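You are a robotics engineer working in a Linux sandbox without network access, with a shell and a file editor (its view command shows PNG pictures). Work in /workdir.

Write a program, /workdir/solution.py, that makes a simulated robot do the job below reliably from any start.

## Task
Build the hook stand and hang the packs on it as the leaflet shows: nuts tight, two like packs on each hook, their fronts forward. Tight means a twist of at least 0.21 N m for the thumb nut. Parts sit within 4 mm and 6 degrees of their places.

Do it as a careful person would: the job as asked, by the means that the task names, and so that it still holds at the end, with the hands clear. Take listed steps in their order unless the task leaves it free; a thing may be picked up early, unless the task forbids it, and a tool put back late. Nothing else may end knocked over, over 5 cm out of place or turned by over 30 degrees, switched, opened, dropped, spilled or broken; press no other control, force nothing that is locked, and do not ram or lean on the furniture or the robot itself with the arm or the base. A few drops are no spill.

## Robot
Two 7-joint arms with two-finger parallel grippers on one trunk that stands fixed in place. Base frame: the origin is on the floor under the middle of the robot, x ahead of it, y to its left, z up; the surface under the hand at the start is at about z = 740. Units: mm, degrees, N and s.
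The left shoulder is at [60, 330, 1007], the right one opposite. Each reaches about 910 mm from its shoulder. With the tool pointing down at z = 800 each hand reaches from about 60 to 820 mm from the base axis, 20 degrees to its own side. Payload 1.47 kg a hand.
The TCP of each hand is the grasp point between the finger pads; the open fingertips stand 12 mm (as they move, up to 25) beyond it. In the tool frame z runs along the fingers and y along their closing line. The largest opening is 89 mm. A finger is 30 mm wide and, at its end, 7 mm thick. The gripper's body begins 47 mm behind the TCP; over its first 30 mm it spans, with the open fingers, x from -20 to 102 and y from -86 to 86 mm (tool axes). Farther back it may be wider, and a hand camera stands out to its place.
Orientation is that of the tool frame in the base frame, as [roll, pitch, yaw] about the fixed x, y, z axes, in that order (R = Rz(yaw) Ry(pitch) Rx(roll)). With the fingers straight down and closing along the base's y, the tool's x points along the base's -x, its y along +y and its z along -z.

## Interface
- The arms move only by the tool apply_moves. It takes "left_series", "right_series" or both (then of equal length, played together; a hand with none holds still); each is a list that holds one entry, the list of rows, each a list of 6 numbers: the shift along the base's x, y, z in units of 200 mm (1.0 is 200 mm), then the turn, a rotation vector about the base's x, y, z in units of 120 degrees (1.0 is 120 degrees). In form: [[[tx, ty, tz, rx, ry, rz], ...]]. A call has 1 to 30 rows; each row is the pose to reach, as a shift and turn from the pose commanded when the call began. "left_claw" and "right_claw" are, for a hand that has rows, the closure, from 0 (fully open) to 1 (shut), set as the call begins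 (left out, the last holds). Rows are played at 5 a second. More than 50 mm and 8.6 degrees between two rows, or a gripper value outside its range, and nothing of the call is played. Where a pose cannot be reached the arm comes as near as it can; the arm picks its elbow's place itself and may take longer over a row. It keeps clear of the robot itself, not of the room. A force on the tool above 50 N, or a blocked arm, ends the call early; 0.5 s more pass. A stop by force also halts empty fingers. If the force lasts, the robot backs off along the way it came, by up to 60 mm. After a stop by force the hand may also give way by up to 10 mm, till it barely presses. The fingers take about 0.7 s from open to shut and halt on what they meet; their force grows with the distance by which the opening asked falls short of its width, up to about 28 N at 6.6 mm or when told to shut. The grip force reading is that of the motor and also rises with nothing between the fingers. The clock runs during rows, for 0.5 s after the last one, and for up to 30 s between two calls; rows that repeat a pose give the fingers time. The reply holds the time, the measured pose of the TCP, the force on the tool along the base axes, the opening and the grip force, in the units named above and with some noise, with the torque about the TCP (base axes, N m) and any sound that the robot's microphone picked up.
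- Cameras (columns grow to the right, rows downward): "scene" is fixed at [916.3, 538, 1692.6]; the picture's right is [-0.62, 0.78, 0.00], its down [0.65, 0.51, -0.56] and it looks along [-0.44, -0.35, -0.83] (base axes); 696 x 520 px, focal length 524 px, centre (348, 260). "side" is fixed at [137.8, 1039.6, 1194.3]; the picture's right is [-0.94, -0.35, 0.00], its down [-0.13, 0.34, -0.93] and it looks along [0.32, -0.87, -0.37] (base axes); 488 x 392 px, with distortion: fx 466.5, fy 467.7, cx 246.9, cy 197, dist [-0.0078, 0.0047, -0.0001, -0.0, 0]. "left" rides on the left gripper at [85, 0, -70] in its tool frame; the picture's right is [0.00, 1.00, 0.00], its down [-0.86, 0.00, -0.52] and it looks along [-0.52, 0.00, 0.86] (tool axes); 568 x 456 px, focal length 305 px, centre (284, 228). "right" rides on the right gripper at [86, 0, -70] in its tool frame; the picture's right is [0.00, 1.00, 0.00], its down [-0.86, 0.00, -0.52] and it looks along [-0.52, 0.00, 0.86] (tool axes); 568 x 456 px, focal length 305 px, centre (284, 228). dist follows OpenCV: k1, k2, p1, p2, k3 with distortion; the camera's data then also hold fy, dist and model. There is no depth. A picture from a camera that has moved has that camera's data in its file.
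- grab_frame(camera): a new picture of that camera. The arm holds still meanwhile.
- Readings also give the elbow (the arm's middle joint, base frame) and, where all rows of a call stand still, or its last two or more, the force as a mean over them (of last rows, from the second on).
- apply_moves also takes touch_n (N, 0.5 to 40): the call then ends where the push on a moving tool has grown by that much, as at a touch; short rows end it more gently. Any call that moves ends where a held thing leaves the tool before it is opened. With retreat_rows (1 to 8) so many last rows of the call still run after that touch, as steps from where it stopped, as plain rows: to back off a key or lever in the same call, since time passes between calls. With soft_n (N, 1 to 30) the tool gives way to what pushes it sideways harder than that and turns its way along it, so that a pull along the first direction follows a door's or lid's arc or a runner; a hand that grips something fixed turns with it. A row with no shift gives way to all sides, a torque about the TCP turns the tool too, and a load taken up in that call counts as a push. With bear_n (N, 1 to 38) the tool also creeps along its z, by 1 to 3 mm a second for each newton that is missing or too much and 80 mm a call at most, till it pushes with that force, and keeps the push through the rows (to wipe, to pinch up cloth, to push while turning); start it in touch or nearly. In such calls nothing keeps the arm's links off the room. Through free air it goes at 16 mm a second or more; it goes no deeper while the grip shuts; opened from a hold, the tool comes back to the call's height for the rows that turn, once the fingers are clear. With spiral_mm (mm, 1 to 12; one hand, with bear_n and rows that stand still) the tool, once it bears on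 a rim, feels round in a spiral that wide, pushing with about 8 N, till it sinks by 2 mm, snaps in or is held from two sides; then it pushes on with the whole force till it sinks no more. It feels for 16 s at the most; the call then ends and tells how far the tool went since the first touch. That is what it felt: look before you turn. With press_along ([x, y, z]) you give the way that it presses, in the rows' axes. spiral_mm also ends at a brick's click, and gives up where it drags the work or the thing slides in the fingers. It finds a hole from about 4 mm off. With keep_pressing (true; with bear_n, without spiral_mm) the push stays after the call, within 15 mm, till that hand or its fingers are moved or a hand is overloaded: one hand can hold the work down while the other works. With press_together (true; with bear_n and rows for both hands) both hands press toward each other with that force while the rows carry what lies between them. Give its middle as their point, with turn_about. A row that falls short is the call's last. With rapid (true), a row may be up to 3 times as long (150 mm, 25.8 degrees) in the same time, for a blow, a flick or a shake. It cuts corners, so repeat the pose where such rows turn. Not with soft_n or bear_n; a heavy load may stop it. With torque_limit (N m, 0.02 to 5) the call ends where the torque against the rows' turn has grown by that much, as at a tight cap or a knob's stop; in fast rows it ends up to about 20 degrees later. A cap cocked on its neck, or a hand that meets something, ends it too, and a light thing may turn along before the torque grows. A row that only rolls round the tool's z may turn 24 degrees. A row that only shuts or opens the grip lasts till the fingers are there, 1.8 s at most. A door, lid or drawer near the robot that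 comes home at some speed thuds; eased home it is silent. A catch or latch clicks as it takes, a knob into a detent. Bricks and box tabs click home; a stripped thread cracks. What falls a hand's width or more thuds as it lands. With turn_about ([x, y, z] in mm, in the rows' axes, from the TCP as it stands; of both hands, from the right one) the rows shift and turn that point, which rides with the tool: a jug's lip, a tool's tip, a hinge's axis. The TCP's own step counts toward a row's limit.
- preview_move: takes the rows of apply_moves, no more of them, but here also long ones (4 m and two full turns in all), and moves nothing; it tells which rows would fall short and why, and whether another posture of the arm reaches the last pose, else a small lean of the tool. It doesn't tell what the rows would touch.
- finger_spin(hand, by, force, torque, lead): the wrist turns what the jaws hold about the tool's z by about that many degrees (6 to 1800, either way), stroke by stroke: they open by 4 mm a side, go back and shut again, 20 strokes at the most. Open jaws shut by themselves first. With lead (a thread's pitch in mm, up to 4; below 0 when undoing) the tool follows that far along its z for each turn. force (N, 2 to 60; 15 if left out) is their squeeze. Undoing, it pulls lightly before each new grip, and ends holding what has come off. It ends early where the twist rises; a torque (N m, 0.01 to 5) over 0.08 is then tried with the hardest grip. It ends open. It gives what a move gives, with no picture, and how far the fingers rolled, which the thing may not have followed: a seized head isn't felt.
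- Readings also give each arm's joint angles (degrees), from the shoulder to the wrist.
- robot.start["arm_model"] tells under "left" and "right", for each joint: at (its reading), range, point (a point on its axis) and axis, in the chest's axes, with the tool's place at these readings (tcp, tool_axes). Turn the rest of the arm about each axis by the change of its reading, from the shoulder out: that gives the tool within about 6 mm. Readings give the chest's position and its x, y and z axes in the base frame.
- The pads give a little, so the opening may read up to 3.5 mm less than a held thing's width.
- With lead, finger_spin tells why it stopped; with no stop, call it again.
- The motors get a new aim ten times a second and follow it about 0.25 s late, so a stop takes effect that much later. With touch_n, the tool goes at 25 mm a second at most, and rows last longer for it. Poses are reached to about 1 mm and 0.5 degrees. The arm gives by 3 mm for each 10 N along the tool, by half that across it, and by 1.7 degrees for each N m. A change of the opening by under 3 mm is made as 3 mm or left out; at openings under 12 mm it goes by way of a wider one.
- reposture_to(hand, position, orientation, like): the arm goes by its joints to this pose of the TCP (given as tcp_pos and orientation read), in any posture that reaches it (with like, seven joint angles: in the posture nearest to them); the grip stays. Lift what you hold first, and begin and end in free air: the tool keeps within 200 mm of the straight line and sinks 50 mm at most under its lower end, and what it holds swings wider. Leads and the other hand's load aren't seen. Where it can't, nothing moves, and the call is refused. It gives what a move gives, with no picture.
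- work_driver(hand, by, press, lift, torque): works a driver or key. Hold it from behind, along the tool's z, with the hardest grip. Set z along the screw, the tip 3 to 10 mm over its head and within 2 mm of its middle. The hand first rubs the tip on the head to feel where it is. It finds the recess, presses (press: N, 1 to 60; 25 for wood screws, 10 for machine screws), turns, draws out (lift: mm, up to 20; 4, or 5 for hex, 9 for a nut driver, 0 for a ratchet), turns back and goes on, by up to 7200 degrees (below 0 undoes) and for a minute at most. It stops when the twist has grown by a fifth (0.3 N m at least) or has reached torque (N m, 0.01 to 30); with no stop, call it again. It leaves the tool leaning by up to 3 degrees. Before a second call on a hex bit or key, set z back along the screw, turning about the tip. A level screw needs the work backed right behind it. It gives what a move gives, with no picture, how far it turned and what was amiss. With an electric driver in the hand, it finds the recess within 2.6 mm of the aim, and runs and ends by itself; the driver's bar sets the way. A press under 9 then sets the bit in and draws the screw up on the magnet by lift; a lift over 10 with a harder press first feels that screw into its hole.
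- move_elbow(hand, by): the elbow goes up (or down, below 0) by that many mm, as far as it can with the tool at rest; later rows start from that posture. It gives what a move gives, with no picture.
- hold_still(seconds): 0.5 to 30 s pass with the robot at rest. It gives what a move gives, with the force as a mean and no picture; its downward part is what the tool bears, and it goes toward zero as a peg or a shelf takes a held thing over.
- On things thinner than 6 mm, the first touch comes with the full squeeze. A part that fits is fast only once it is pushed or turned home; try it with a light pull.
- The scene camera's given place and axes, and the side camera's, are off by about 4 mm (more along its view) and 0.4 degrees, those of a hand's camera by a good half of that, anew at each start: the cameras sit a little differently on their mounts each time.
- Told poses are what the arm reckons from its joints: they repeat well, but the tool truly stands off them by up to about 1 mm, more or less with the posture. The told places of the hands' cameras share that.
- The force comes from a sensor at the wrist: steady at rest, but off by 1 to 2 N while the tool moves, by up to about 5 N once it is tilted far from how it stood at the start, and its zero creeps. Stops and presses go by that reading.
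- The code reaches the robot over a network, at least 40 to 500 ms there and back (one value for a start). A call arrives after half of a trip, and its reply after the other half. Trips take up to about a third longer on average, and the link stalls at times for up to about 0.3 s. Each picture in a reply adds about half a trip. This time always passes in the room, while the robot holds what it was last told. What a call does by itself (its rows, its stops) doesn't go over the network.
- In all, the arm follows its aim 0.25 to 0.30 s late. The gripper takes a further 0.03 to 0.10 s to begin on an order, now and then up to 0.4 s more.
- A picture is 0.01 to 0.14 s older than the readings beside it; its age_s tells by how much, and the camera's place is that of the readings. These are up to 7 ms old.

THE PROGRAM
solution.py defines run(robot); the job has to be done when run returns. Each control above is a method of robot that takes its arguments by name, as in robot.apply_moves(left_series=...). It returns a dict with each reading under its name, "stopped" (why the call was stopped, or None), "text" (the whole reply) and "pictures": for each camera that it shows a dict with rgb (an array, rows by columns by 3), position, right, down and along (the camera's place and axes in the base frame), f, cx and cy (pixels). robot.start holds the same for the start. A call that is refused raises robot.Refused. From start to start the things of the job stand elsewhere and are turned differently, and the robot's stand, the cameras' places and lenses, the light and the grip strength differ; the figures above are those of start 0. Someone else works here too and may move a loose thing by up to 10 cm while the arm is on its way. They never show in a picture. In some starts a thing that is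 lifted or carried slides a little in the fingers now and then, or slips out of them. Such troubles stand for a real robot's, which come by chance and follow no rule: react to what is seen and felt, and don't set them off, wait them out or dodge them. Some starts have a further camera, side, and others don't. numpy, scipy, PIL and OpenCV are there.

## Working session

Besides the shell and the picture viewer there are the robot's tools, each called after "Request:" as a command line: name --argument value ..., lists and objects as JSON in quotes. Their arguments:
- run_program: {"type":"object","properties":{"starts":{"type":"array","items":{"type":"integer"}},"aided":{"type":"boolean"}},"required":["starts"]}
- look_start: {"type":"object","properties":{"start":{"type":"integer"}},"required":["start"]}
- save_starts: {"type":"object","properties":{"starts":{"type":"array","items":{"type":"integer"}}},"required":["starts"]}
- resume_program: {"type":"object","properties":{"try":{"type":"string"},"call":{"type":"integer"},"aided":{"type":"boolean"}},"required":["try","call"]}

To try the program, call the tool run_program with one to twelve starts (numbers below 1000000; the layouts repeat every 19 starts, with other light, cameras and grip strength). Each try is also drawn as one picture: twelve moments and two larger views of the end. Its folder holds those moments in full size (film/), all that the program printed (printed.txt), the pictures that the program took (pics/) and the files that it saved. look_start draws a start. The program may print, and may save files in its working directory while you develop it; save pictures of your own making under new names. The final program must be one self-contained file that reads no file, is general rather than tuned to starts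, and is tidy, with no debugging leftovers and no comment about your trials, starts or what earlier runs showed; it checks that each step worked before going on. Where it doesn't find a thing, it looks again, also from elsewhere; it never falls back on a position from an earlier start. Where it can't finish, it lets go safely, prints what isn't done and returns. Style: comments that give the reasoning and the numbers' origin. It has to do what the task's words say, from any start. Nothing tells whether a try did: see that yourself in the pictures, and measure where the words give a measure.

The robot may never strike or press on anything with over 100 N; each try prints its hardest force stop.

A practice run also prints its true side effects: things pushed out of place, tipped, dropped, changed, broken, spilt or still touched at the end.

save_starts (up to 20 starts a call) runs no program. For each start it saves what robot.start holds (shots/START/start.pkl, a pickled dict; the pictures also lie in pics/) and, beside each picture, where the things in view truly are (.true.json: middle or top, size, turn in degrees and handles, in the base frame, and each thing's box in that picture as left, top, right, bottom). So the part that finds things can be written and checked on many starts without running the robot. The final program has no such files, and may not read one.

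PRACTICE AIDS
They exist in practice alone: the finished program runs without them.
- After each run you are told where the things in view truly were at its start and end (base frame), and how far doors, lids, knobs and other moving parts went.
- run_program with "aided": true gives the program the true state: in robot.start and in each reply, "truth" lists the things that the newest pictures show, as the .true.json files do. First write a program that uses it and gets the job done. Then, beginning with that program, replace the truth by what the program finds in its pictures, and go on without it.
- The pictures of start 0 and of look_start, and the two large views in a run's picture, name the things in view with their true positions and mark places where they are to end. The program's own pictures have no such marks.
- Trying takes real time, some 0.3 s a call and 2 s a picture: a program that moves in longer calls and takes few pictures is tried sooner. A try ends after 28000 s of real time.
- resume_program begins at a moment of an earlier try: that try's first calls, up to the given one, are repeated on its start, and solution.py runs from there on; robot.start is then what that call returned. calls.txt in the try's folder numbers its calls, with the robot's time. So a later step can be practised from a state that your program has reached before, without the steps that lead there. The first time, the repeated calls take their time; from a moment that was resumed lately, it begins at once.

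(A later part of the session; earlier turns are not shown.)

```bash
cd /workdir && cat src/c_*.py src/d_*.py
```

```text
# ---------------------------------------------------------------- pictures, and fitting shapes to their edges

class Camera:
    """What has been learnt about one hand's camera: its place on the hand and its colour cast."""

    def __init__(self):
        self.mount, self.tuned, self.table = MOUNT.copy(), False, None


class View:
    """One picture of a hand camera."""

    def __init__(self, camera, picture, tcp, opening):
        self.camera, self.rgb, self.opening = camera, picture['rgb'], opening
        self.f = picture['f']
        self.c = np.array([picture['cx'], picture['cy']]) - 0.5
        self.size = np.array(self.rgb.shape[1::-1])
        if 'dist' in picture:
            K = np.array([[self.f, 0, self.c[0]], [0, picture['fy'], self.c[1]], [0, 0, 1]])
            square = np.array([[self.f, 0, self.c[0]], [0, self.f, self.c[1]], [0, 0, 1]])
            self.rgb = cv2.undistort(self.rgb, K, np.asarray(picture['dist'], float), None, square)
        # The place is taken from the TCP, so that what is seen and where the hand goes share one error.
        axes = Rotation.from_matrix(np.c_[picture['right'], picture['down'], picture['along']]).as_matrix()
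        self.tool = pose(tcp, axes @ MOUNT[:3, :3].T)
        self.hand = hand_shape(opening)[1]
        # The root evens out the grain between dark and bright places.
        self.image = cv2.GaussianBlur(16 * np.sqrt(self.rgb.astype(np.float32) + 4), (0, 0), 0.6)
        self.maps = {}

    @property
    def T(self):
        return self.tool @ self.camera.mount

    @property
    def origin(self):
        return self.T[:3, 3]

    def project(self, P):
        q = carry(inv(self.T), P)
        return self.c + self.f * q[..., :2] / np.maximum(q[..., 2:], 1.0)

    def rays(self, uv):
        uv = np.asarray(uv, float)
        return np.concatenate([(uv - self.c) / self.f, np.ones_like(uv[..., :1])], -1) @ self.T[:3, :3].T

    def on_level(self, uv, z):
        d = self.rays(uv)
        return self.origin + d * (z - self.origin[2]) / np.minimum(d[..., 2:], -1e-3)

    def sees(self, P, others=(), border=5):
        """Which points lie in the picture, and behind neither the fingers nor the other things."""
        uv = self.project(P)
        ok = ((uv > border) & (uv < self.size - border)).all(1)
        i = np.flatnonzero(ok)
        for shape, T, grow in [(self.hand, self.tool, 1.5)] + [(s, T, 1.0) for s, T in others]:
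            hidden = shape.entry(T, self.origin, P[i] - self.origin, grow) < 1
            ok[i[hidden]] = False
            i = i[~hidden]
        return ok

    def edge_points(self, shape, T, others=()):
        """Indices of the shape's edge points that this picture shows."""
        d = unit(carry(inv(T), self.origin) - shape.P)
        a, b = (d * shape.F).sum(1), (d * shape.G).sum(1)
        i = np.flatnonzero(np.where(shape.smooth, a * b < 0, np.maximum(a, b) > 0.05))
        P = carry(T, shape.P[i])
        ok = self.sees(P, others)
        return i[ok][shape.entry(T, self.origin, P[ok] - self.origin, -0.15) >= 1]

    def find_edges(self, P, tangents, reach):
        """For each point: the normal, the offset (px) of the nearest strong edge along it, and a weight."""
        uv = self.project(P)
        t = unit(self.project(P + 0.1 * tangents) - uv)
        n = np.c_[-t[:, 1], t[:, 0]]
        s = np.arange(-reach - 1.5, reach + 1.6, 0.5)
        across = uv[:, None] + s[:, None] * n[:, None]
        profile = sum(sample(self.image, across + k * t[:, None]) for k in (-1.2, 0, 1.2)) / 3
        slope, s = norm(profile[:, 2:] - profile[:, :-2]), s[1:-1]
        inner = slope[:, 1:-1]
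        peaks = inner * (inner >= slope[:, :-2]) * (inner > slope[:, 2:]) * np.exp(-(s[1:-1] / reach) ** 2)
        j, k = peaks.argmax(1) + 1, np.arange(len(P))
        a, b, c = slope[k, j - 1], slope[k, j], slope[k, j + 1]
        # The grain makes slopes of about 3; a plain edge has more than 13.
        weight = np.clip((b - 3) / 10, 0, 1) * (peaks.max(1) > 0)
        offset = s[j] + 0.25 * (a - c) / np.minimum(a - 2 * b + c, -1e-6)
        return n, np.where(weight > 0, offset, 0), weight

    def edge_terms(self, shape, T, others, reach):
        """Visible edge points, how their offsets change as they move (px/mm), the offsets and the weights."""
        i = self.edge_points(shape, T, others)
        if len(i) < 4:
            return np.zeros((0, 3)), np.zeros((0, 3)), np.zeros(0), np.zeros(0)
        P = carry(T, shape.P[i])
        n, offset, weight = self.find_edges(P, shape.T[i] @ T[:3, :3].T, reach)
        q = carry(inv(self.T), P)
        rate = np.c_[n, -(n * q[:, :2]).sum(1) / q[:, 2]] * self.f / q[:, 2:]
        return P, rate @ self.T[:3, :3].T, offset, weight


def sample(image, uv):
    uv = np.asarray(uv, np.float32)
    return cv2.remap(image, uv[..., 0], uv[..., 1], cv2.INTER_LINEAR, borderMode=cv2.BORDER_REPLICATE)


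def jacobian(P, rate, frame):
    """Change of the edge offsets with shifts (mm) and turns (degrees) along the axes of a frame."""
    R = frame[:3, :3]
    return np.c_[rate @ R, np.radians(np.cross(P - frame[:3, 3], rate) @ R)]


def robust_step(J, offset, weight, scale, stiffness, gone):
    """Least squares that discounts stray edges, with a spring back to where the fit began."""
    x = np.zeros(J.shape[1])
    for k in (3.0, 2.0, 1.0, 1.0, 1.0):
        w = weight / (1 + ((offset - J @ x) / (k * scale)) ** 2)
        x = np.linalg.solve(J.T @ (J * w[:, None]) + np.diag(stiffness), J.T @ (w * offset) - stiffness * gone)
    return x


def moved(T, frame, x):
    R = frame[:3, :3]
    return shifted(turned(T, from_rotvec(R @ x[3:]), frame[:3, 3]), R @ x[:3])


# How far a fit is expected to shift (mm) and turn (degrees) along each axis.
ON_TABLE = (10, 10, 0.01, 0.01, 0.01, 15)
ANY_WAY = (10, 10, 5, 10, 10, 15)
IN_FINGERS = (3, 0.2, 1.5, 0.2, 5, 0.2)
COARSE, FINE = (10, 7, 5, 3, 2, 2), (4, 3, 2, 1.5)


def fit(shape, T, views, freedom=ON_TABLE, others=(), reaches=FINE, axes=np.eye(3)):
    """Moves a shape till its edges lie on those in the pictures. Gives the pose and the share of edges found."""
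    # Neighbouring edge points do not err independently, hence the firm spring.
    stiffness = 10 / np.asarray(freedom, float) ** 2
    gone, share = np.zeros(6), 0.0
    for reach in reaches:
        P, rate, offset, weight = map(np.concatenate, zip(*[v.edge_terms(shape, T, others, reach) for v in views]))
        if len(P) < 10:
            return T, 0.0
        frame = pose(carry(T, shape.middle), axes)
        J = jacobian(P, rate, frame)
        x = robust_step(J, offset, weight, reach / 4, stiffness, gone)
        T, gone = moved(T, frame, x), gone + x
        share = np.mean(np.minimum(2 * weight, 1) * (np.abs(offset - J @ x) < 0.8))
    return T, share


def calibrate(camera, views, T, others=()):
    """Finds the camera's true place on the hand, and the base's pose, from views of the base from all round."""
    stiffness = 1 / np.array([20, 20, 0.02, 0.01, 0.01, 10, 4, 4, 8, 0.5, 0.5, 0.5]) ** 2
    gone = np.zeros(12)
    for reach in (14, 10, 8, 6, 4, 3, 2, 2, 1.5):
        frame = pose(T[:3, 3])
        terms = [v.edge_terms(BASE, T, others, reach) for v in views]
        J = np.vstack([np.c_[jacobian(P, rate, frame), -jacobian(P, rate, v.T)] for v, (P, rate, _, _) in zip(views, terms)])
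        offset, weight = (np.concatenate([t[k] for t in terms]) for k in (2, 3))
        x = robust_step(J, offset, weight, reach / 4, stiffness * (30 if reach > 6 else 3), gone)
        T, gone = moved(T, frame, x[:6]), gone + x
        camera.mount = camera.mount @ pose(x[6:9], from_rotvec(x[9:]))
    return T, np.mean(np.minimum(2 * weight, 1) * (np.abs(offset - J @ x) < 0.8))


# ---------------------------------------------------------------- finding things by their colour and outline
# Colours are logarithms of red and blue over green, less those of the table, which takes out the light and the cast.

HUES = {'pink': (37, 17), 'purple': (71, 17), 'blue': (120, 25), 'yellow': (-81, 16), 'green': (-118, 21)}
GRID = 3.0
GRID_X, GRID_Y = np.arange(150, 1100, GRID), np.arange(-800, 800, GRID)


def ramp(x, low, high):
    return np.clip((x - low) / (high - low), 0, 1)


def log_colours(view):
    return np.log(cv2.GaussianBlur(view.rgb.astype(np.float32), (0, 0), 0.9) + 3)


def table_colour(views):
    """The table's is the commonest colour in the pictures."""
    c = np.vstack([log_colours(v)[::6, ::6][~covered(v)[::6, ::6]] for v in views])
    tint = c[:, ::2] - c[:, 1:2]
    counts, r, b = np.histogram2d(*tint.T, bins=80, range=((-0.4, 0.4), (-0.6, 0.2)))
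    i, j = np.unravel_index(ndimage.gaussian_filter(counts, 1.5).argmax(), counts.shape)
    return np.median(c[norm(tint - (r[i], b[j])) < 0.04], 0)


def covered(view, bodies=None):
    """The pixels that these bodies take up (by default the fingers)."""
    if bodies is None:
        if 'fingers' not in view.maps:
            view.maps['fingers'] = covered(view, [(view.hand, view.tool)])
        return view.maps['fingers']
    uv = np.stack(np.meshgrid(*[np.arange(1.5, n, 4) for n in view.size]), -1)
    rays, hit = view.rays(uv.reshape(-1, 2)), np.zeros(uv.shape[:2], np.uint8)
    for shape, T in bodies:
        hit |= np.isfinite(shape.entry(T, view.origin, rays, 3.0)).reshape(hit.shape)
    return cv2.resize(hit, tuple(view.size), interpolation=cv2.INTER_NEAREST) > 0


def colour_map(view, colour):
    """For each pixel, from 0 to 1, how well it has the colour."""
    if colour not in view.maps:
        c = log_colours(view) - view.camera.table
        red, blue, bright = c[..., 0] - c[..., 1], c[..., 2] - c[..., 1], c.mean(-1)
        depth, hue = np.hypot(red, blue), np.degrees(np.arctan2(blue, red))
        if colour in HUES:
            m = ramp(depth, 0.24, 0.4) * ramp(HUES[colour][1] - np.abs(hue - HUES[colour][0]), -2, 2)
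        elif colour == 'wood':
            m = ramp(red, 0.06, 0.11) * ramp(blue, 0.1, 0.04) * ramp(blue / np.maximum(red, 0.01), -3.2, -2.4)
        elif colour == 'table':
            m = ramp(depth, 0.1, 0.06) * ramp(bright, -0.9, -0.7)
        elif colour == 'grey':
            m = ramp(blue, 0.05, 0.11) * ramp(depth, 0.32, 0.26) * ramp(bright, -0.55, -0.35)
        else:
            # Dark parts are darker than their surroundings and, unlike shadows, bluer.
            around = cv2.resize(bright, None, fx=0.125, fy=0.125, interpolation=cv2.INTER_AREA)
            around = cv2.morphologyEx(np.clip(around, -0.6, 0.1), cv2.MORPH_CLOSE, np.ones((15, 15)))
            darkness = cv2.resize(around, tuple(view.size)) - bright + 1.5 * np.minimum(blue, 0.25)
            m = ramp(darkness, 0.6, 0.9) * ramp(depth, 0.5, 0.38)
        if colour not in ('table', 'dark'):
            # Labels and print are holes in the colour.
            m = np.maximum(m, ndimage.binary_fill_holes(m > 0.5) & (m <= 0.5))
        view.maps[colour] = m.astype(np.float16)
    return view.maps[colour].astype(np.float32)


def silhouette(view, solids):
    """The pixels that these (solid, pose) pairs take up, with 2 mm to spare."""
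    mask = np.zeros(view.size[::-1], np.uint8)
    for solid, T in solids:
        V = carry(T, solid.V + 2 * unit(solid.V - solid.V.mean(0)))
        if carry(inv(view.T), V)[:, 2].min() > 20:
            cv2.fillConvexPoly(mask, cv2.convexHull(np.int32(view.project(V).round())), 1)
    return mask > 0


def evidence(view, colour, known):
    """+1 where a pixel has the colour and -1 where not; 0 where a known thing explains it or may be in the way."""
    e = 2 * colour_map(view, colour) - 1
    e[covered(view) | covered(view, [(t.shape, t.T) for t in known if t.shape is EASEL])] = 0
    e[silhouette(view, [(s, t.T) for t in known if t.colour == colour for s in t.kind.marked])] = 0
    # Any thing has dark places, so there the dark colour tells nothing either way.
    e[silhouette(view, [(s, t.T) for t in known if t.kind.loose for s in t.shape.solids]) & ((e < 0) | (colour == 'dark'))] = 0
    return e


def votes(views, maps, z):
    """For a grid of points at one height: the mean evidence of the pictures that see them."""
    total, seen = np.zeros((2, len(GRID_X), len(GRID_Y)), np.float32)
    for view, e in zip(views, maps):
        K = np.array([[view.f, 0, view.c[0]], [0, view.f, view.c[1]], [0, 0, 1]])
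        H = K @ inv(view.T)[:3] @ np.array([[0, GRID, GRID_X[0]], [GRID, 0, GRID_Y[0]], [0, 0, z], [0, 0, 1]])
        ahead = H[2, 0] * np.arange(len(GRID_Y)) + H[2, 1] * np.arange(len(GRID_X))[:, None] + H[2, 2] > 30
        e = cv2.warpPerspective(e, H, total.shape[::-1], flags=cv2.INTER_LINEAR | cv2.WARP_INVERSE_MAP) * ahead
        total, seen = total + e, seen + (e != 0)
    return np.where(seen >= min(2, len(views)), total / np.maximum(seen, 1), -1)


def table_outline(views):
    """The table's top, as the smallest rectangle round the large patches of its colour."""
    top = votes(views, [evidence(v, 'table', []) for v in views], TABLE) > 0
    labels, _ = ndimage.label(cv2.morphologyEx(np.uint8(top), cv2.MORPH_OPEN, np.ones((15, 15))))
    i, j = np.nonzero((labels > 0) & (np.bincount(labels.ravel())[labels] * GRID ** 2 > 150 ** 2))
    corners = cv2.boxPoints(cv2.minAreaRect(np.float32(np.c_[GRID_X[i], GRID_Y[j]])))
    return Solid(cv2.convexHull(corners)[:, 0], -1e4, 1e4)


def patches(views, maps, heights):
    """Middles of the places that have the colour from most sides, the largest first."""
    level = np.max([votes(views, maps, TABLE + z) for z in heights], 0)
    # Widening the patches bridges the bar's ribs.
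    labels, _ = ndimage.label(ndimage.binary_dilation(level > 0.25))
    found = []
    for k, window in enumerate(ndimage.find_objects(labels), 1):
        weight = np.maximum(level[window], 0) ** 2 * (labels[window] == k)
        corner = np.array([GRID_X[window[0].start], GRID_Y[window[1].start]])
        found.append((weight.sum() * GRID ** 2, corner + GRID * np.array(ndimage.center_of_mass(weight))))
    return sorted(found, key=lambda f: -f[0])


def best_views(views, point, radius, bodies, count):
    """Indices of a few pictures that show the place well and from different sides."""
    P = point + 0.6 * radius * np.array([(0, 0, 0), (1, 0, 0), (-1, 0, 0), (0, 1, 0), (0, -1, 0)]) + 5 * EZ
    worth = np.array([v.sees(P, bodies).mean() ** 2 / norm(v.origin - point) for v in views])
    ways, chosen = unit([v.origin - point for v in views]), []
    while len(chosen) < count and worth.max() > 1e-4:
        chosen.append(worth.argmax())
        worth = worth * (0.4 + 0.6 * ramp(norm(ways - ways[chosen[-1]]), 0, 0.7))
        worth[chosen] = 0
    return chosen


class Cutout:
    """The evidence round one point, at a size that suits a kind of thing."""

    def __init__(self, view, e, kind, point, reach):
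        self.view, self.kind = view, kind
        self.mm = max(1.3, kind.radius / 45)
        self.zoom = norm(point - view.origin) / view.f / self.mm
        self.centre = view.project(point)
        self.half, self.room = int(1.4 * kind.radius / self.mm), int(1.8 * reach / self.mm)
        size = 2 * (self.half + self.room) + 1
        self.e = cv2.warpAffine(e, np.c_[self.zoom * np.eye(2), size // 2 - self.zoom * self.centre], (size, size))
        self.rate = (view.project(point + np.eye(3)) - self.centre) * self.zoom

    def outline(self, T, half):
        image = np.zeros((2 * half + 1,) * 2, np.float32)
        layers = [(solid.V, 1) for solid in self.kind.marked]
        if self.kind.shape is PACK and carry(inv(T), self.view.origin)[1] > 11:
            layers.append((PACK_BACK, 0))
        for V, shade in layers:
            uv = (self.view.project(carry(T, V)) - self.centre) * self.zoom + half
            cv2.fillConvexPoly(image, cv2.convexHull(np.int32(uv * 16)), shade, cv2.LINE_8, 4)
        return image

    def gains(self, T, shifts):
        """The evidence (in square mm) inside the thing's outline, for each of these shifts from T."""
        sums = cv2.matchTemplate(self.e, self.outline(T, self.half), cv2.TM_CCORR)
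        return sample(sums, (shifts @ self.rate + self.room)[None])[0] * self.mm ** 2

    def overlap(self, T):
        """What the thing's outline and the colour next to it have in common, and what they cover together."""
        inside = self.outline(T, self.half + self.room)
        near = cv2.dilate(inside, np.ones((9, 9)))
        has, told = np.maximum(self.e, 0), np.abs(self.e)
        return np.array([(inside * has).sum(), (inside * told + (near - inside) * has).sum()])


def wire_seen(T, views, others=()):
    """The share of a hook's wire that shows as a line in the pictures."""
    P = carry(T, np.linspace(WIRE[0] + (0, -6, 0), WIRE[1], 20))
    seen = [0.0] * 6
    for view in views:
        Q = P[view.sees(P, list(others) + [(SADDLE, T)])]
        if len(Q):
            across = unit(np.cross(Q - view.origin, T[:3, 1]))
            c = sample(view.image, view.project(Q[:, None] + np.linspace(-5.5, 5.5, 12)[:, None] * across[:, None]))
            # A line stands out from both its sides; the edge of another thing does from one only.
            seen += list(ramp(np.minimum(*[norm(c[:, 3:-3] - c[:, [k]]) for k in (0, -1)]).max(1), 8, 22))
    return np.mean(seen)


def marks_seen(kind, T, colour, views, others=()):
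    """From -1 to 1, how well the spots that tell a thing's sides apart agree with the pictures."""
    total, count = 0.0, 0.1
    for (points, normal, sign), view in itertools.product(kind.spots, views):
        P = carry(T, points)
        facing = unit(view.origin - P.mean(0)) @ T[:3, :3] @ normal
        P = P[view.sees(P, others)]
        if facing > 0.15 and len(P):
            total += sign * facing * (2 * sample(colour_map(view, colour), view.project(P)[None]) - 1).sum()
            count += facing * len(P)
    return total / count


def likely(kind, T, colour, views, others):
    """From 0 to 1: do the details fit this pose, and is there room for the thing?"""
    V = carry(T, kind.shape.V)
    depth = max([TABLE - V[:, 2].min()] + [-shape.distance(carry(inv(S), V)).min() for shape, S in others if shape is not EASEL])
    detail = wire_seen(T, views, others) if kind.shape is HOOK else marks_seen(kind, T, colour, views, others) if kind.spots else 1
    return (0.6 + 0.4 * detail) * (1 - 0.5 * ramp(depth, 3, 8))


def orientations(kind, anyhow):
    step = np.clip(600 / kind.radius, 4, 15) if kind.loose else 3.0
    for R in kind.rests:
        span = 360 / len(kind.alike) if abs(R[2, 2]) > 0.9 else 360
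        yield from (turn(EZ, a) @ R for a in np.arange(0, span, step))
    if anyhow:
        yield from Rotation.random(anyhow, random_state=1).as_matrix()


def level_under(point, known):
    """The height of the table, the board or the base plate at a place."""
    for thing in known:
        if thing.shape in (BOARD, BASE):
            plate = thing.shape.solids[0]
            if plate.distance(np.r_[carry(inv(thing.T), point)[:2], plate.V[:, 2].mean()]) < 0:
                return TABLE + plate.V[:, 2].max()
    return TABLE


def settle(kind, T, views, known, reaches=FINE):
    """Fits a loose thing. It is taken to lie flat on what is under it unless the pictures clearly say otherwise."""
    others = [(t.shape, t.T) for t in known]
    if not kind.loose:
        return fit(kind.shape, T, views, ON_TABLE, others, reaches)
    T, share = fit(kind.shape, T, views, ANY_WAY, others, reaches)
    up = max((R @ S[:3, :3] for R in kind.rests for S in kind.twins), key=lambda R: R[2] @ T[2, :3])[2]
    R = from_rotvec(unit(np.cross(T[:3, :3] @ up, EZ)) * angle(T[:3, :3] @ up, EZ)) @ T[:3, :3]
    middle = carry(T, kind.middle)
    flat = kind.resting(R, middle[:2], level_under(middle, known))
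    if kind.differ(T, flat)[0] < 4 and kind.differ(T, flat)[1] < 8:
        flat, flat_share = fit(kind.shape, flat, views, ON_TABLE, others, FINE[1:])
        if flat_share > share - 0.05:
            return flat, flat_share
    return T, share


def match(kind, colour, xy, views, maps, known, anyhow=0, seeds=()):
    """The pose near xy that best explains the pictures, and how well it does (0 to 1)."""
    others = [(t.shape, t.T) for t in known]
    level = level_under(np.r_[xy, 0], known)
    point = np.r_[xy, level + min(kind.middle[2], 30)]
    chosen = best_views(views, point, kind.radius, others, 5)
    if not chosen:
        return None, 0.0
    reach = np.clip(0.7 * kind.radius, 20, 60)
    views, cutouts = [views[i] for i in chosen], [Cutout(views[i], maps[i], kind, point, reach + 15) for i in chosen]
    across = np.linspace(-reach, reach, 21)
    lifts = np.arange(TABLE - level, 29, 4.0) if kind.loose else [0.0]
    shifts = np.array(list(itertools.product(across, across, lifts)))
    ranked = []
    for R in orientations(kind, anyhow):
        T = kind.resting(R, xy, level)
        centred = point - carry(T, kind.middle)
        # A picture in which something unknown hides the thing must not outvote the others.
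        gains = sum(np.maximum(g, 0.2 * g) for g in (c.gains(shifted(T, centred), shifts - centred) for c in cutouts))
        ranked.append((gains.max(), shifted(T, shifts[gains.argmax()])))
    ranked.sort(key=lambda r: -r[0])
    tried = []
    for gain, T in ranked:
        if len(tried) >= 8 + anyhow // 40 or gain < max((0.7 if len(tried) > 1 else 0.3) * ranked[0][0], 1.0):
            break
        if all(kind.differ(T, S)[1] >= 25 for S in tried):
            tried.append(T)
    best = None, 0.0
    for T in list(seeds) + tried:
        T, share = settle(kind, T, views, known, COARSE[1:])
        turns = [T @ S for S in kind.twins[:len(kind.twins) // len(kind.alike)]]
        detail, T = max(((likely(kind, S, colour, views, others), S) for S in turns), key=lambda d: d[0])
        common, both = sum(c.overlap(T) for c in cutouts)
        # The sides of a grey post take on the colours round it, so it is mostly known by its edges.
        quality = share * max(common / max(both, 1), 0.55 * (colour == 'grey')) * detail
        if quality > best[1]:
            best = T, quality
    return best


# The heights over the table at which to sift for each kind, and the least area (square mm) that counts.
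SIFT = {'board': ([8], 10000), 'base': ([7], 1000), 'easel': ([20, 26], 100), 'bar': ([8, 16, 24], 500),
        'post': ([12, 22], 300), 'hook': ([12, 22, 42], 60), 'nut': ([12, 22, 42], 60), 'pack': ([12, 24, 45, 66], 100)}


def find(names, colour, views, known, where, anyhow=0, seeds=()):
    """Things of these kinds and this colour that are not yet known, as (quality, thing).

    They are sought at the seeds and at points that pass where(); anyhow is the number of odd leans to try.
    """
    heights, least = SIFT[names[0]]
    maps = [evidence(v, colour, known) for v in views]
    places = [(xy, []) for area, xy in patches(views, maps, heights) if area > least and where(np.r_[xy, TABLE + 10])]
    found = []
    for xy, seed in [(T[:2, 3], [T]) for T in seeds] + places[:12]:
        tries = [(KINDS[name], *match(KINDS[name], colour, xy, views, maps, known, anyhow, seed)) for name in names]
        kind, T, quality = max(tries, key=lambda t: t[2])
        if T is not None:
            found.append((quality, Thing(kind, colour, T)))
    return sorted(found, key=lambda f: -f[0])
```

```bash
cd /workdir && cat src/e_*.py
```

```text
# ---------------------------------------------------------------- the arms

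class Trouble(Exception):
    """A step did not go as planned."""


def split(R):
    """A tool orientation as a lean from straight down (a rotation vector) and a spin about the vertical."""
    lean = unit(np.cross(-EZ, R[:, 2])) * angle(-EZ, R[:, 2])
    return lean, heading((from_rotvec(-lean) @ R @ DOWN)[:, 0])


def tool_axes(spin, lean=(0, 0, 0)):
    return from_rotvec(lean) @ turn(EZ, spin) @ DOWN


def backed(T, distance):
    """The tool drawn back along its fingers."""
    return shifted(T, -distance * T[:3, 2])


class Kinematics:
    """The arm's joints, from the model that the robot gives."""

    WRIST = 247.0                # from the TCP back to the wrist's height, by that model

    def __init__(self, model, chest, side):
        self.side = side
        self.at = np.array(model['at'], float)
        self.low, self.high = np.array(model['range'], float).T
        self.points = carry(chest, model['point'])
        self.axes = unit(model['axis']) @ chest[:3, :3].T
        self.cross = np.array([np.cross(np.eye(3), a) for a in self.axes])
        self.tool = chest @ pose(model['tcp'], Rotation.from_matrix(np.transpose(model['tool_axes'])).as_matrix())
        self.shoulder = self.points[0]
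        # The first joint reads 0 when the arm points straight ahead; it may count either way round.
        self.sense = np.sign(self.axes[0][2])

    def forward(self, q):
        """The tool's pose, and each joint's place and axis."""
        a = np.radians(q - self.at)[:, None, None]
        turns = np.eye(3) + np.sin(a) * self.cross + (1 - np.cos(a)) * (self.cross @ self.cross)
        R, p, points, axes = np.eye(3), np.zeros(3), [], []
        for Q, point, axis in zip(turns, self.points, self.axes):
            points.append(R @ point + p)
            axes.append(R @ axis)
            R = R @ Q
            p = points[-1] - R @ point
        return pose(p, R) @ self.tool, np.array(points), np.array(axes)

    def converge(self, T, q):
        """Joint angles near q that reach T with the elbow as upright as may be, or None."""
        q = np.array(q, float)
        for _ in range(30):
            now, points, axes = self.forward(q)
            error = np.r_[(T[:3, 3] - now[:3, 3]) / 300, np.radians(rotvec(T[:3, :3] @ now[:3, :3].T))]
            if norm(error) < 3e-3:
                return q
            J = np.c_[np.cross(axes, now[:3, 3] - points) / 300, axes].T
            J[:, 2] *= 0.2
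            step = J.T @ np.linalg.solve(J @ J.T + (1e-4 + 0.02 * norm(error)) * np.eye(6), error)
            step[2] *= 0.2
            q += np.degrees(step) * min(1.0, 0.5 / np.abs(step).max())
            q[3] = max(q[3], 30.0)
        return None

    def solve(self, T, margin=10.0, near=None):
        """An elbow-up posture for the pose, off the joints' ends, the trunk and the other arm's side; or None."""
        wrist = backed(T, self.WRIST)[:3, 3]
        if not 190 + margin < norm(wrist - self.shoulder) < 745 - 2 * margin:
            return None
        if norm(wrist[:2]) < 210 + 2 * margin or self.side * T[1, 3] < 2 * margin - 300:
            return None
        a = heading(wrist - self.shoulder)
        # The last joint is at its end when the camera's side of the hand faces the shoulder.
        first = self.sense * a, 10, 0, 110, 0, 60, self.sense * wrap(a - split(T[:3, :3])[1] - 180)
        q = self.converge(T, first if near is None else near)
        if q is not None and near is None:
            q[[4, 6]] = wrap(q[[4, 6]])
        if q is None or q[3] < 30 + margin or np.any(q < self.low + margin) or np.any(q > self.high - margin):
            return None
        return q

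    def polar(self, T, q=None):
        """A pose as radius, bearing, height, roll and lean about the shoulder. Even steps in these suit the joints."""
        lean, spin = split(T[:3, :3])
        d = T[:3, 3] - self.shoulder
        a, last = heading(d), 0 if q is None else self.sense * q[6]
        return np.r_[norm(d[:2]), a, T[2, 3], last + wrap(a - spin - 180 - last), (turn(EZ, -a) @ lean)[:2]]

    def unpolar(self, u):
        R = turn(EZ, u[1])
        return pose(self.shoulder * (1, 1, 0) + R @ (u[0], 0, u[2]), R @ tool_axes(-180 - u[3], (u[4], u[5], 0)))

    @staticmethod
    def rows_between(u, v):
        """How many rows the way takes, a little under the 50 mm and 8.6 degrees that one may have."""
        d = v - u
        mm = norm([d[0], np.radians(d[1]) * max(u[0], v[0]), d[2]])
        return max(mm / 46, np.hypot(d[1] - d[3], norm(d[4:]) + abs(np.radians(d[1])) * max(norm(u[4:]), norm(v[4:]))) / 7.6)

    def arc(self, u, v, split_rows=1):
        n = split_rows * int(np.ceil(self.rows_between(u, v)))
        return [self.unpolar(u + (v - u) * i / n) for i in range(1, n + 1)]


class Load:
    """What a hand holds: G is the tool's pose in the thing's frame."""

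    def __init__(self, thing, G, width):
        self.thing, self.G, self.width = thing, G, width


class Dropped(Trouble):
    def __init__(self, thing):
        super().__init__(f'the {thing} slipped out of the fingers')
        self.thing = thing


class Arm:
    def __init__(self, robot, name):
        self.robot, self.name = robot, name
        self.side = 1 if name == 'left' else -1
        start = robot.start
        chest = pose(start['chest position'], np.transpose(start['chest axes']))
        self.joints = Kinematics(start['arm_model'][name], chest, self.side)
        self.camera, self.load = Camera(), None
        # Beside its shoulder and above everything, the hand is out of the other one's way.
        self.parking = pose((300, 560 * self.side, 1080), tool_axes(100 * self.side))
        self.read(start)
        self.aim, self.arrivals = self.T.copy(), 0

    def read(self, reply):
        n = self.name
        self.T = pose(reply[n + '_tcp_pos'], Rotation.from_euler('xyz', reply[n + '_orientation'], degrees=True).as_matrix())
        self.q = np.array(reply[n + '_joint angles'], float)
        self.opening, self.stopped = reply[n + '_opening'], reply['stopped'] or ''
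        if self.load:
            self.load.thing.T = self.T @ inv(self.load.G)

    def call(self, tool, **arguments):
        """Any tool that moves this arm by itself."""
        self.read(getattr(self.robot, tool)(hand=self.name, **arguments))
        self.aim, self.arrivals = self.T.copy(), 0

    def play(self, poses, opening=None, **options):
        """One call of apply_moves through these poses. Tells whether the last one was reached."""
        rows = [np.r_[(T[:3, 3] - self.aim[:3, 3]) / 200, rotvec(T[:3, :3] @ self.aim[:3, :3].T) / 120].tolist() for T in poses]
        if opening is not None:
            options[self.name + '_claw'] = float(np.clip(1 - opening / OPEN, 0, 1))
        self.read(self.robot.apply_moves(**{self.name + '_series': [rows]}, **options))
        distance, twist = apart(self.T, poses[-1])
        arrived = not self.stopped and distance < 5 and twist < 3
        # Rows count from the commanded pose, which is not told. After a stop it is near the measured one,
        # and from then on the mean of the readings in free air gives it.
        if not arrived or 'bear_n' in options:
            self.aim, self.arrivals = self.T.copy(), 0
        elif 'touch_n' in options or opening is not None:
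            self.aim = poses[-1]
        else:
            self.arrivals += 1
            self.aim = between(poses[-1], self.T, max(1 / self.arrivals, 0.25))
        # The pads give by 3.5 mm at the most, so a narrower grip is empty.
        if self.load and ('left the tool' in self.stopped or self.opening < max(self.load.width - 5.5, 0.6)):
            thing, self.load = self.load.thing, None
            raise Dropped(thing)
        return arrived

    def follow(self, poses, opening=None, **options):
        """Plays any number of rows, and one more for the arm to catch up."""
        poses = poses + poses[-1:]
        while poses:
            # Rows are turns from the call's first pose, so a call must stay short of half a turn.
            n = next((i for i, T in enumerate(poses[:30]) if apart(T, self.aim)[1] > 160), 30)
            if not self.play(poses[:n], opening, **options):
                return False
            poses, opening = poses[n:], None
        return True

    def move(self, *targets, pace=20.0, **options):
        """Goes straight to each target in turn, pace mm a row."""
        return self.follow(line([self.aim, *targets], pace), **options)

    def grip(self, opening):
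        self.play([self.aim] * 2, opening)

    def reposture(self, T):
        q = self.joints.solve(T, 0)
        try:
            self.call('reposture_to', position=T[:3, 3].tolist(), **({} if q is None else {'like': q.tolist()}),
                      orientation=Rotation.from_matrix(T[:3, :3]).as_euler('xyz', degrees=True).tolist())
        except self.robot.Refused:
            return False
        return apart(self.T, T)[0] < 5

    def look(self):
        picture = self.robot.grab_frame(camera=self.name)['pictures'][self.name]
        return View(self.camera, picture, self.T[:3, 3], self.opening)
```

```bash
cd /workdir && cat src/f_*.py
```

```text
# ---------------------------------------------------------------- room to move

ROOMY = 15.0                     # clearance on the way; things are known to about 3 mm, and the arm cuts corners a little
SNUG = 1.8                       # least clearance at a grip: 1 mm for the arm and 0.8 for the measurement
OVER_ALL = TABLE + 110           # above a standing pack, wherever someone may have put it
FOREARM = 65.0                   # radius of the wrist and the forearm
HOVER = 55.0                     # the hand comes and goes along its fingers for this far


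class World:
    """The things on the table, as far as they are known."""

    def __init__(self):
        self.things, self.table = [], None

    def known(self, *without):
        return [t for t in self.things if t not in without]

    def bodies(self, *without):
        return [(t.shape, t.T) for t in self.known(*without)]

    def gap(self, shape, poses, without=(), enough=ROOMY):
        """The least distance of a shape, at any of these poses, from the things."""
        for T, thing in itertools.product(poses, self.known(*without)):
            enough = gap(shape, T, thing.shape, thing.T, enough)
        return enough

    def hand_room(self, opening, poses, without=(), enough=ROOMY):
        hand = hand_shape(opening)[0]
        return self.gap(hand, poses, without, min(enough, min(lowest(hand, T) for T in poses) - TABLE))

    def arm_room(self, arm, q):
        points = arm.joints.forward(q)[1]
        P = np.linspace(points[4], points[3], 5)
        return min([P[:, 2].min() - TABLE] + [t.shape.distance(carry(inv(t.T), P)).min() for t in self.things]) - FOREARM

    def clearance(self, arm, T, opening):
        """The room round the hand and its load with the tool at T, and the height of their lowest point."""
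        bodies, held = [(hand_shape(opening)[0], T)], []
        if arm.load:
            held.append(arm.load.thing)
            bodies.append((arm.load.thing.shape, T @ inv(arm.load.G)))
        low = min(lowest(*body) for body in bodies)
        return min(low - TABLE, *(self.gap(shape, [S], held) for shape, S in bodies)), low

    def route(self, arm, goal, opening):
        """Rows to the goal: up, across at the lowest height that is clear, and down. None if there is no such way."""
        k = arm.joints
        q = k.solve(goal, 4)
        if q is None:
            return None
        a, b = k.polar(arm.aim, arm.q), k.polar(goal, q)
        ends = [(T[:2, 3], *self.clearance(arm, T, opening)) for T in (arm.aim, goal)]

        def clear(T):
            # Near the two ends, little more room can be asked for than there is at them.
            room, low = self.clearance(arm, T, opening)
            near = [(norm(T[:2, 3] - xy), *rest) for xy, *rest in ends]
            return (room > min(ROOMY, *(min(r, 7) + 0.3 * d for d, r, z in near)) - 1.5
                    and low > min(OVER_ALL, *(z + 1.5 * max(d - 30, 0) for d, r, z in near)) - 3)

        def reached(poses):
            q = arm.q
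            for T in poses:
                q = k.solve(T, -1, q)
                if q is None or self.arm_room(arm, q) < -5:
                    return False
            return True

        def easy(u, z):
            return np.r_[450, u[1], max(u[2], z), np.clip(u[3], -120, 120), 0, 0]

        def lifted(u, z):
            v = np.r_[u[:2], max(u[2], z), u[3:]]
            tries = (v + s * (easy(u, z) - v) for s in (0, 0.07, 0.15, 0.3, 0.6))
            return u if z <= u[2] else next((w for w in tries if k.solve(k.unpolar(w), 6) is not None), easy(u, z))

        ways = itertools.chain(([a, lifted(a, z), lifted(b, z), b] for z in np.arange(min(a[2], b[2]), 1160, 30)),
                               ([a, lifted(a, z), easy(a, z), easy(b, z), lifted(b, z), b] for z in (960, 1060, 1160)))
        for way in ways:
            arcs = [arc for arc in (k.arc(u, v, 2) for u, v in zip(way, way[1:])) if arc]
            poses = sum(arcs, [])
            if all(clear(T) for first in (2, 0, 1, 3) for T in poses[first::4]) and reached(poses[1::2]):
                # A repeated row at each corner keeps the lagging arm from cutting it.
                return line([arm.aim, *sum((arc[1::2] + arc[-1:] for arc in arcs), [])[:-2], goal], 49, 8.4)
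        return None

    def lookout(self, arm, thing, distances, earlier, then=None):
        """A pose from which the camera sees the thing well, and from another side than in the earlier views."""
        k, point = arm.joints, thing.middle
        P = carry(thing.T, thing.shape.hull[::len(thing.shape.hull) // 24])
        held = [arm.load.thing] if arm.load else []
        others = [(t.shape, t.T) for t in self.known(thing, *held) if t.shape not in (BASE, BOARD)]
        here, next_stop = k.polar(arm.aim, arm.q), None if then is None else k.polar(then)
        options = []
        for spin, (back, oblique) in itertools.product(range(0, 360, 20), ((0, 0), (15, 1.0), (-20, 0.7))):
            R = turn(EZ, spin) @ turn(EY, back) @ DOWN
            along = R @ MOUNT[:3, 2]
            # Costs are in seconds of travel. Two views tell the depth well when they are 40 degrees apart.
            alike = sum(0.4 * max(40 - angle(along, point - v.origin), 0) for v in earlier)
            for i, distance in enumerate(distances):
                T = pose(point - distance * along - R @ MOUNT[:3, 3], R)
                u = k.polar(T)
                travel = k.rows_between(here, u) + (0 if then is None else 0.6 * k.rows_between(u, next_stop))
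                options.append((0.2 * travel + oblique + alike + 2.5 * i, T))
        best = np.inf, None
        for cost, T in sorted(options, key=lambda o: o[0]):
            if cost >= best[0]:
                break
            q = k.solve(T, 14)
            if q is None or self.arm_room(arm, q) < 5:
                continue
            room, low = self.clearance(arm, T, arm.opening if held else OPEN)
            if room >= ROOMY and low > OVER_ALL - 5:
                origin = carry(T, MOUNT[:3, 3])
                hidden = np.any([shape.entry(S, origin, P - origin) < 0.97 for shape, S in others], 0)
                best = min(best, (cost + 12 * np.mean(hidden), T), key=lambda o: o[0])
        return best[1]

    def spots(self, thing, near, shun=()):
        """Free places on the table, well spread, those on the way between the near points first."""
        P = np.array(list(itertools.product(GRID_X[::10], GRID_Y[::10], [TABLE + 5])))
        P = P[self.table.distance(P) < -60]
        free = np.min([t.shape.distance(carry(inv(t.T), P)) for t in self.known(thing)], 0)
        cost = sum(norm(P - p) for p in near) + 6 * np.maximum(130 - free, 0) + np.maximum(P[:, 0] - 600, 0)
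        cost[np.any([free < 45] + [norm(P - p) < 170 for p in shun], 0)] = np.inf
        for _ in range(14):
            p = P[cost.argmin()]
            if np.isfinite(cost.min()):
                yield p[:2]
            cost[norm(P - p) < 100] = np.inf


# ---------------------------------------------------------------- where parts go

class Slot:
    """A part's place on its mates.

    way: the poses in the mate's frame that the part passes on its way in;
    slack: how far short of the last one it may come to rest; steepest: how far the tool may lean there.
    """

    def __init__(self, name, kind, colour, mates, way, slack=2.5, steepest=60):
        self.name, self.kind, self.colour, self.mates = name, KINDS[kind], colour, mates
        self.way, self.slack, self.steepest = way, slack, steepest
        self.thing, self.steps, self.troubles, self.misfits = None, 0, 0, 0

    def poses(self):
        frame = self.mates[0].thing.T
        if len(self.mates) == 2:
            # The bar goes on the two studs, wherever the posts' play has left them.
            a, b = (carry(m.thing.T, POST_TOP * EZ) for m in self.mates)
            frame = flat_pose(*((a + b) / 2 - POST_TOP * EZ), heading(b - a))
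        return [flat_pose(*carry(frame, P[:3, 3]), yaw_of(frame)) @ pose(R=P[:3, :3]) for P in self.way]


class Spot:
    """A place on the table to put something down, for another grip or out of the way."""

    mates, slack, steepest = [], 5.0, 60

    def __init__(self, T):
        self.T = T

    def poses(self):
        return [shifted(self.T, 30 * EZ), self.T]


def way_down(x, y, *heights):
    return [pose((x, y, z)) for z in heights]


def pack_way(row, lean):
    """The middle of the hole follows the wire, and sinks till the hole's rim lies on it. The pack comes leaning back."""
    on_wire = np.array([0, row, np.interp(row, WIRE[::-1, 1], WIRE[::-1, 2])])
    holes = [WIRE[2] + (0, -23, 1.5), WIRE[2] + (0, -4, 1.5), WIRE[2], WIRE[1], on_wire, on_wire - (HOLE_R - WIRE_R) * EZ]
    return [pose(p, turn(EX, -lean * share)) @ pose(-PACK_HOLE * EZ) for p, share in zip(holes, (1, 0.7, 0.6, 0.4, 0, 0))]


def leaflet_steps(base):
    """The slots in the leaflet's order: base, posts, bar, nuts, hooks, back row, front row."""
    ground = Slot('base', 'base', 'green', [], [])
    ground.thing, base.slot, base.placed = base, ground, True
    posts = [Slot(f'{side} post', 'post', 'grey', [ground], way_down(x, SOCKET_Y, SOCKET_TOP + 14, PLATE), slack=10)
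             for side, x in (('left', -SOCKET_X), ('right', SOCKET_X))]
    bar = Slot('crossbar', 'bar', 'green', posts, way_down(0, 0, POST_TOP + 14, POST_SHOULDER), slack=5)
    # The thread takes the nut 6 mm over the bar; beside the stud it would stop at 11.5.
    nuts = [Slot(post.name.replace('post', 'nut'), 'nut', 'dark', [post], way_down(0, 0, POST_TOP + 14, POST_SHOULDER + BAR_TOP),
                 slack=8.5, steepest=4) for post in posts]
    hooks = [Slot(f'hook {i + 1}', 'hook', 'dark', [bar], way_down(x, 0, BAR_TOP + 17, BAR_TOP - SADDLE_ROOF))
             for i, x in enumerate(HOOK_X)]
    # Where the wires point away from the robot, the arm only reaches round their tips with the hand leaning toward it.
    lean = 16 * max(-base.T[0, 1], 0)
    packs = [Slot(f'{name} {colour} pack', 'pack', colour, [hook], pack_way(row, lean), slack=3.0)
             for name, row in zip(('back', 'front'), ROWS) for colour, hook in zip(COLOURS, hooks)]
    return posts + [bar] + nuts + hooks + packs


# ---------------------------------------------------------------- grips

class Grip:
    """A way to hold a thing: G is the tool's pose in its frame."""

    def __init__(self, G, width, cost=0.0):
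        self.G, self.width, self.cost = G, width, cost


class Grips:
    """All ways to hold one kind of thing.

    Each family is (a point between the pads, the closing line, the width, {reach: cost}); the fingers come from any side
    of the closing line, and their ends reach so far past the point. Short reaches let a leaning hand clear the table.
    """

    def __init__(self, kind, *families):
        self.kind, self.all = kind, []
        for centre, axis, width, reaches in families:
            for a, side, (reach, cost) in itertools.product(np.arange(0, 360, 7.5), (1, -1), reaches.items()):
                y, z = side * axis, turn(axis, a) @ (EY if axis is EZ else -EZ)
                self.all.append(Grip(pose(centre + (reach - fingertip(width)) * z, np.c_[np.cross(y, z), y, z]), width, cost))
        self.along = np.array([g.G[:3, 2] for g in self.all])
        self.corners = np.array([carry(g.G, hand_shape(g.width)[0].V) for g in self.all])
        self.costs = np.array([g.cost for g in self.all])

    def leaning(self, T, steepest=60):
        """For each twin of the pose and each grip, the cost of the hand's lean; inf if it is too steep or in the table."""
        costs = []
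        for S in (T @ S for S in self.kind.alike):
            tilt = np.degrees(np.arccos(np.clip(-self.along @ S[2, :3], -1, 1)))
            free = (self.corners @ S[2, :3]).min(1) + S[2, 3] > TABLE + SNUG
            costs.append(np.where(free & (tilt < steepest + 1), 0.12 * tilt + 0.001 * tilt ** 2, np.inf))
        return np.array(costs)


# Hanging packs are 14 mm apart, so only the fingers' thin last 13 mm may go between them.
# A hook whose saddle is hemmed in is moved by its wire first.
GRIPS = {g.kind: g for g in (
    Grips(KINDS['post'], ((0, 0, 110), EX, 16, {12: 0, -3: 4, -7: 6}), ((0, 0, 85), EX, 16, {-3: 4.5, -7: 5})),
    Grips(KINDS['bar'], ((0, 0, 10), EY, 16, {6.5: 0, 2: 2})),
    Grips(KINDS['nut'], ((0, 0, 11.5), EY, 27, {7: 0, 2: 2, -1: 4})),
    Grips(KINDS['hook'], ((0, 0, 21), EY, 22.8, {8.5: 0, 2: 2, -4: 4}), ((0, 0, 18), EX, 19.8, {8: 3, 2: 4, -3: 6}),
          *[((0, y, 7.4), axis, 2 * WIRE_R, {4.5: 8, -3.5: 10}) for y in (-36, -56) for axis in (EX, EZ)]),
    Grips(KINDS['pack'], ((0, -5, 64.5), EX, 51.8, {10: 0, 5: 0.5, 3: 3}), ((0, -9, 64.5), EX, 51.8, {5: 1}),
          ((0, 0, 50), EX, 51.8, {5: 3, -4: 5}), ((0, 0, 45), EY, 21.8, {10: 3, 0: 5})))}


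class Leg:
    """One arm takes a thing with one grip and brings it to a goal."""

    def __init__(self, arm, thing, grip, goal, take, give):
        self.arm, self.thing, self.grip, self.goal = arm, thing, grip, goal
        take_cost, self.before, self.wide, self.hover, self.away = take
        give_cost, self.after, self.release = give
        self.cost = grip.cost + take_cost + give_cost


class Planner:
    """Ways to move one thing. Costs are roughly seconds, with more for leaning, tight or awkward grips."""

    def __init__(self, world, thing, arm_costs, failures):
        self.world, self.thing, self.kind, self.arm_costs, self.failures = world, thing, thing.kind, arm_costs, failures
        self.grips, self.answers = GRIPS[thing.kind], {}

    def postures(self, arm, grip, poses, leaning):
        """(cost, twin) for each of the part's like turns in which the arm reaches the grip at all these poses."""
        found = []
        for S, cost in zip(self.kind.alike, leaning):
            for T in poses if np.isfinite(cost) else ():
                tool = T @ S @ grip.G
                q = arm.joints.solve(tool)
                if q is None or self.world.arm_room(arm, q) < 0:
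                    break
                cost += (0.12 * max(abs(q[6]) - 135, 0) + 0.004 * abs(q[6]) + 0.15 * max(60 - q[3], 0)) / len(poses)
                cost += 5 * sum(a is arm and np.all(np.less(apart(F, tool), (60, 20))) for a, F in self.failures)
            else:
                found += [(cost, S)] if np.isfinite(cost) else []
        return sorted(found, key=lambda f: f[0])

    def room(self, opening, poses):
        return self.world.hand_room(opening, poses, [self.thing], 6.0)

    def take(self, arm, grip, T, leaning):
        """(cost, twin, opening, hover distance, the hand's first steps with the thing) for taking it at T, or None."""
        if gap(hand_shape(grip.width + 4)[0], grip.G, self.kind.shape, np.eye(4), 2) < 1.3:
            return None
        slot = self.thing.slot if T is self.thing.T else None
        for cost, S in self.postures(arm, grip, [T], leaning)[:4]:
            tool = T @ S @ grip.G
            if min(self.room(grip.width, [tool]), self.room(grip.width + 7, [tool])) < SNUG:
                continue
            # A part leaves its slot the way it came. A thing under the hooks is drawn out low.
            exits = ([(HOVER, [P[:3, 3] - T[:3, 3] for P in slot.poses()[-2::-1]])] if slot else
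                     [(HOVER, [42 * EZ]), (130, [8 * EZ, 8 * EZ - 130 * tool[:3, 2]])])
            for (hover, away), (spare, tight) in itertools.product(exits, ((16, 0), (10, 1.5), (7, 3))):
                out = line([tool] + [shifted(tool, d) for d in away], 15)
                if arm.joints.solve(backed(tool, hover), 6) is None or arm.joints.solve(out[-1], 6) is None:
                    continue
                room = min(self.room(grip.width + spare, line([backed(tool, hover + 15), tool], 15)), self.room(grip.width, out))
                end = out[-1] @ inv(grip.G)
                if room >= SNUG and self.world.gap(self.kind.shape, [end], [self.thing], 6) > 4 and (slot or self.lifts(end, hover)):
                    return cost + tight + 0.8 * (6 - room), S, grip.width + spare, hover, away
        return None

    def lifts(self, T, hover):
        """Whether nothing hangs over the thing at T."""
        return self.world.gap(self.kind.shape, [shifted(T, z * EZ) for z in (25, 50, 75, 100)], [self.thing], 6) > 3

    def give(self, arm, grip, goal, leaning):
        """(cost, twin, opening) for bringing the thing to the goal and letting go, or None."""
        poses = goal.poses()
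        built = [t for t in self.world.things if t.slot and goal.mates] + [self.thing]
        if (goal.mates and grip.width < 10) or self.world.gap(self.kind.shape, poses, built, 25) < (2 if goal.mates else 25):
            return None
        for cost, S in self.postures(arm, grip, [poses[0], poses[-1]], leaning)[:4]:
            tools = [P @ S @ grip.G for P in poses]
            room = self.room(grip.width, tools[-1:])
            if room < SNUG or arm.joints.solve(backed(tools[-1], HOVER), 6) is None:
                continue
            room = min(room, self.room(grip.width, line(tools[::-1], 15)))
            for spare, tight in ((12, 0), (6.5, 0.5)):
                out = self.room(grip.width + spare, line([backed(tools[-1], HOVER + 15), tools[-1]], 15))
                if min(room, out) >= (SNUG if tight else min(room, 5)) and room >= SNUG:
                    return cost + tight + 0.8 * (6 - min(room, out)), S, grip.width + spare
        return None

    def ask(self, question, arm, i, place, leaning):
        """take or give, worked out once only."""
        key = question.__name__, arm, i, place.tobytes() if question == self.take else place
        if key not in self.answers:
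            self.answers[key] = question(arm, self.grips.all[i], place, leaning[:, i])
        return self.answers[key]

    def leg(self, T, goal):
        """The cheapest leg from the pose T to the goal, or None."""
        here, there = self.grips.leaning(T), self.grips.leaning(goal.poses()[-1], goal.steepest)
        least = self.grips.costs + here.min(0) + there.min(0)
        options = [(least[i] + extra, i, arm) for i in np.flatnonzero(np.isfinite(least)) for arm, extra in self.arm_costs.items()]
        best, patience = None, np.inf if T is self.thing.T and goal.mates else 30
        for cost, i, arm in sorted(options, key=lambda o: o[0]):
            if patience <= 0 or (best and cost > best.cost - 1):
                break
            # What will be asked again comes first: the present pose, or else the slot.
            questions = [(self.take, arm, i, T, here), (self.give, arm, i, goal, there)]
            if self.ask(*questions[T is not self.thing.T and bool(goal.mates)]):
                patience -= self.nearby(arm, goal.poses()[-1]) and self.nearby(arm, T)
                if all(self.ask(*q) for q in questions):
                    leg = Leg(arm, self.thing, self.grips.all[i], goal, *(self.ask(*q) for q in questions))
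                    leg.cost += self.arm_costs[arm]
                    best = leg if best is None or leg.cost < best.cost else best
        return best

    @staticmethod
    def nearby(arm, T):
        return norm((T[:3, 3] - arm.joints.shoulder)[:2]) < 720 and arm.side * T[1, 3] > -280

    def spots(self, xy, rests):
        """The thing lying at xy in each of these ways, at all headings that differ."""
        for R in rests:
            for yaw in range(0, 360 // len(self.kind.alike) if R[2, 2] > 0.9 else 360, 30):
                T = self.kind.resting(turn(EZ, yaw) @ R, xy, TABLE)
                if self.world.table.distance(carry(T, self.kind.shape.V)).max() < -25:
                    yield Spot(T)

    def detour(self, slot):
        """A leg to a spot from which the slot can be reached."""
        found = []
        for n, xy in enumerate(self.world.spots(self.thing, [self.thing.middle, slot.poses()[0][:3, 3]])):
            for spot in self.spots(xy, self.kind.rests[:1]):
                first = self.leg(self.thing.T, spot)
                second = first and self.leg(spot.T, slot)
                if second:
                    found.append((first.cost + second.cost + n, first))
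            if found and n > 0:
                break
        return min(found, key=lambda f: f[0])[1] if found else None

    def righting(self):
        """A leg to a spot where the thing stands upright, or from which it can be stood up."""
        places = list(itertools.islice(self.world.spots(self.thing, [self.thing.middle, (480, 0, TABLE)]), 4))
        for R, xy in itertools.product(self.kind.rests, places):
            upright = list(self.spots(xy, self.kind.rests[:1]))
            if R[2, 2] > 0.9 or R[2] @ self.thing.T[2, :3] < 0.9:
                for leg in sorted(filter(None, (self.leg(self.thing.T, spot) for spot in self.spots(xy, [R]))), key=lambda leg: leg.cost)[:3]:
                    if R[2, 2] > 0.9 or any(self.leg(leg.goal.T, spot) for spot in upright):
                        return leg
        return None

    def aside(self, shun):
        """A leg to a free spot away from these points, where the thing stands upright if it can."""
        for R in self.kind.rests:
            for xy in itertools.islice(self.world.spots(self.thing, [self.thing.middle], shun), 6):
                legs = list(filter(None, (self.leg(self.thing.T, spot) for spot in self.spots(xy, [R]))))
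                if legs:
                    return min(legs, key=lambda leg: leg.cost)
        return None

    def first_leg(self, slot):
        """The next leg toward the slot, if the thing can be taken and the slot be reached at all."""
        for question, place, T in ((self.give, slot, slot.poses()[-1]), (self.take, self.thing.T, self.thing.T)):
            leaning = self.grips.leaning(T, slot.steepest if place is slot else 60)
            order = [i for i in np.argsort(leaning.min(0) + self.grips.costs) if np.isfinite(leaning[:, i].min())]
            if not any(self.ask(question, arm, i, place, leaning) for i in order for arm in self.arm_costs):
                return None
        return self.leg(self.thing.T, slot) or self.detour(slot) or (self.righting() if tilt_of(self.thing.T) > 20 else None)

    def lay_down(self, arm):
        """A leg to a free spot for the thing as the arm now holds it."""
        grip = Grip(arm.load.G, arm.load.width)
        for xy in self.world.spots(self.thing, [self.thing.middle]):
            legs = []
            for spot in self.spots(xy, self.kind.rests):
                tilts = np.array([angle((spot.T @ S @ grip.G)[:3, 2], -EZ) for S in self.kind.alike])
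                give = self.give(arm, grip, spot, np.where(tilts < 65, 0.12 * tilts + 0.1 * tilt_of(spot.T), np.inf))
                legs += [Leg(arm, self.thing, grip, spot, (0,) * 5, give)] if give else []
            if legs:
                return min(legs, key=lambda leg: leg.cost)
        return None
```

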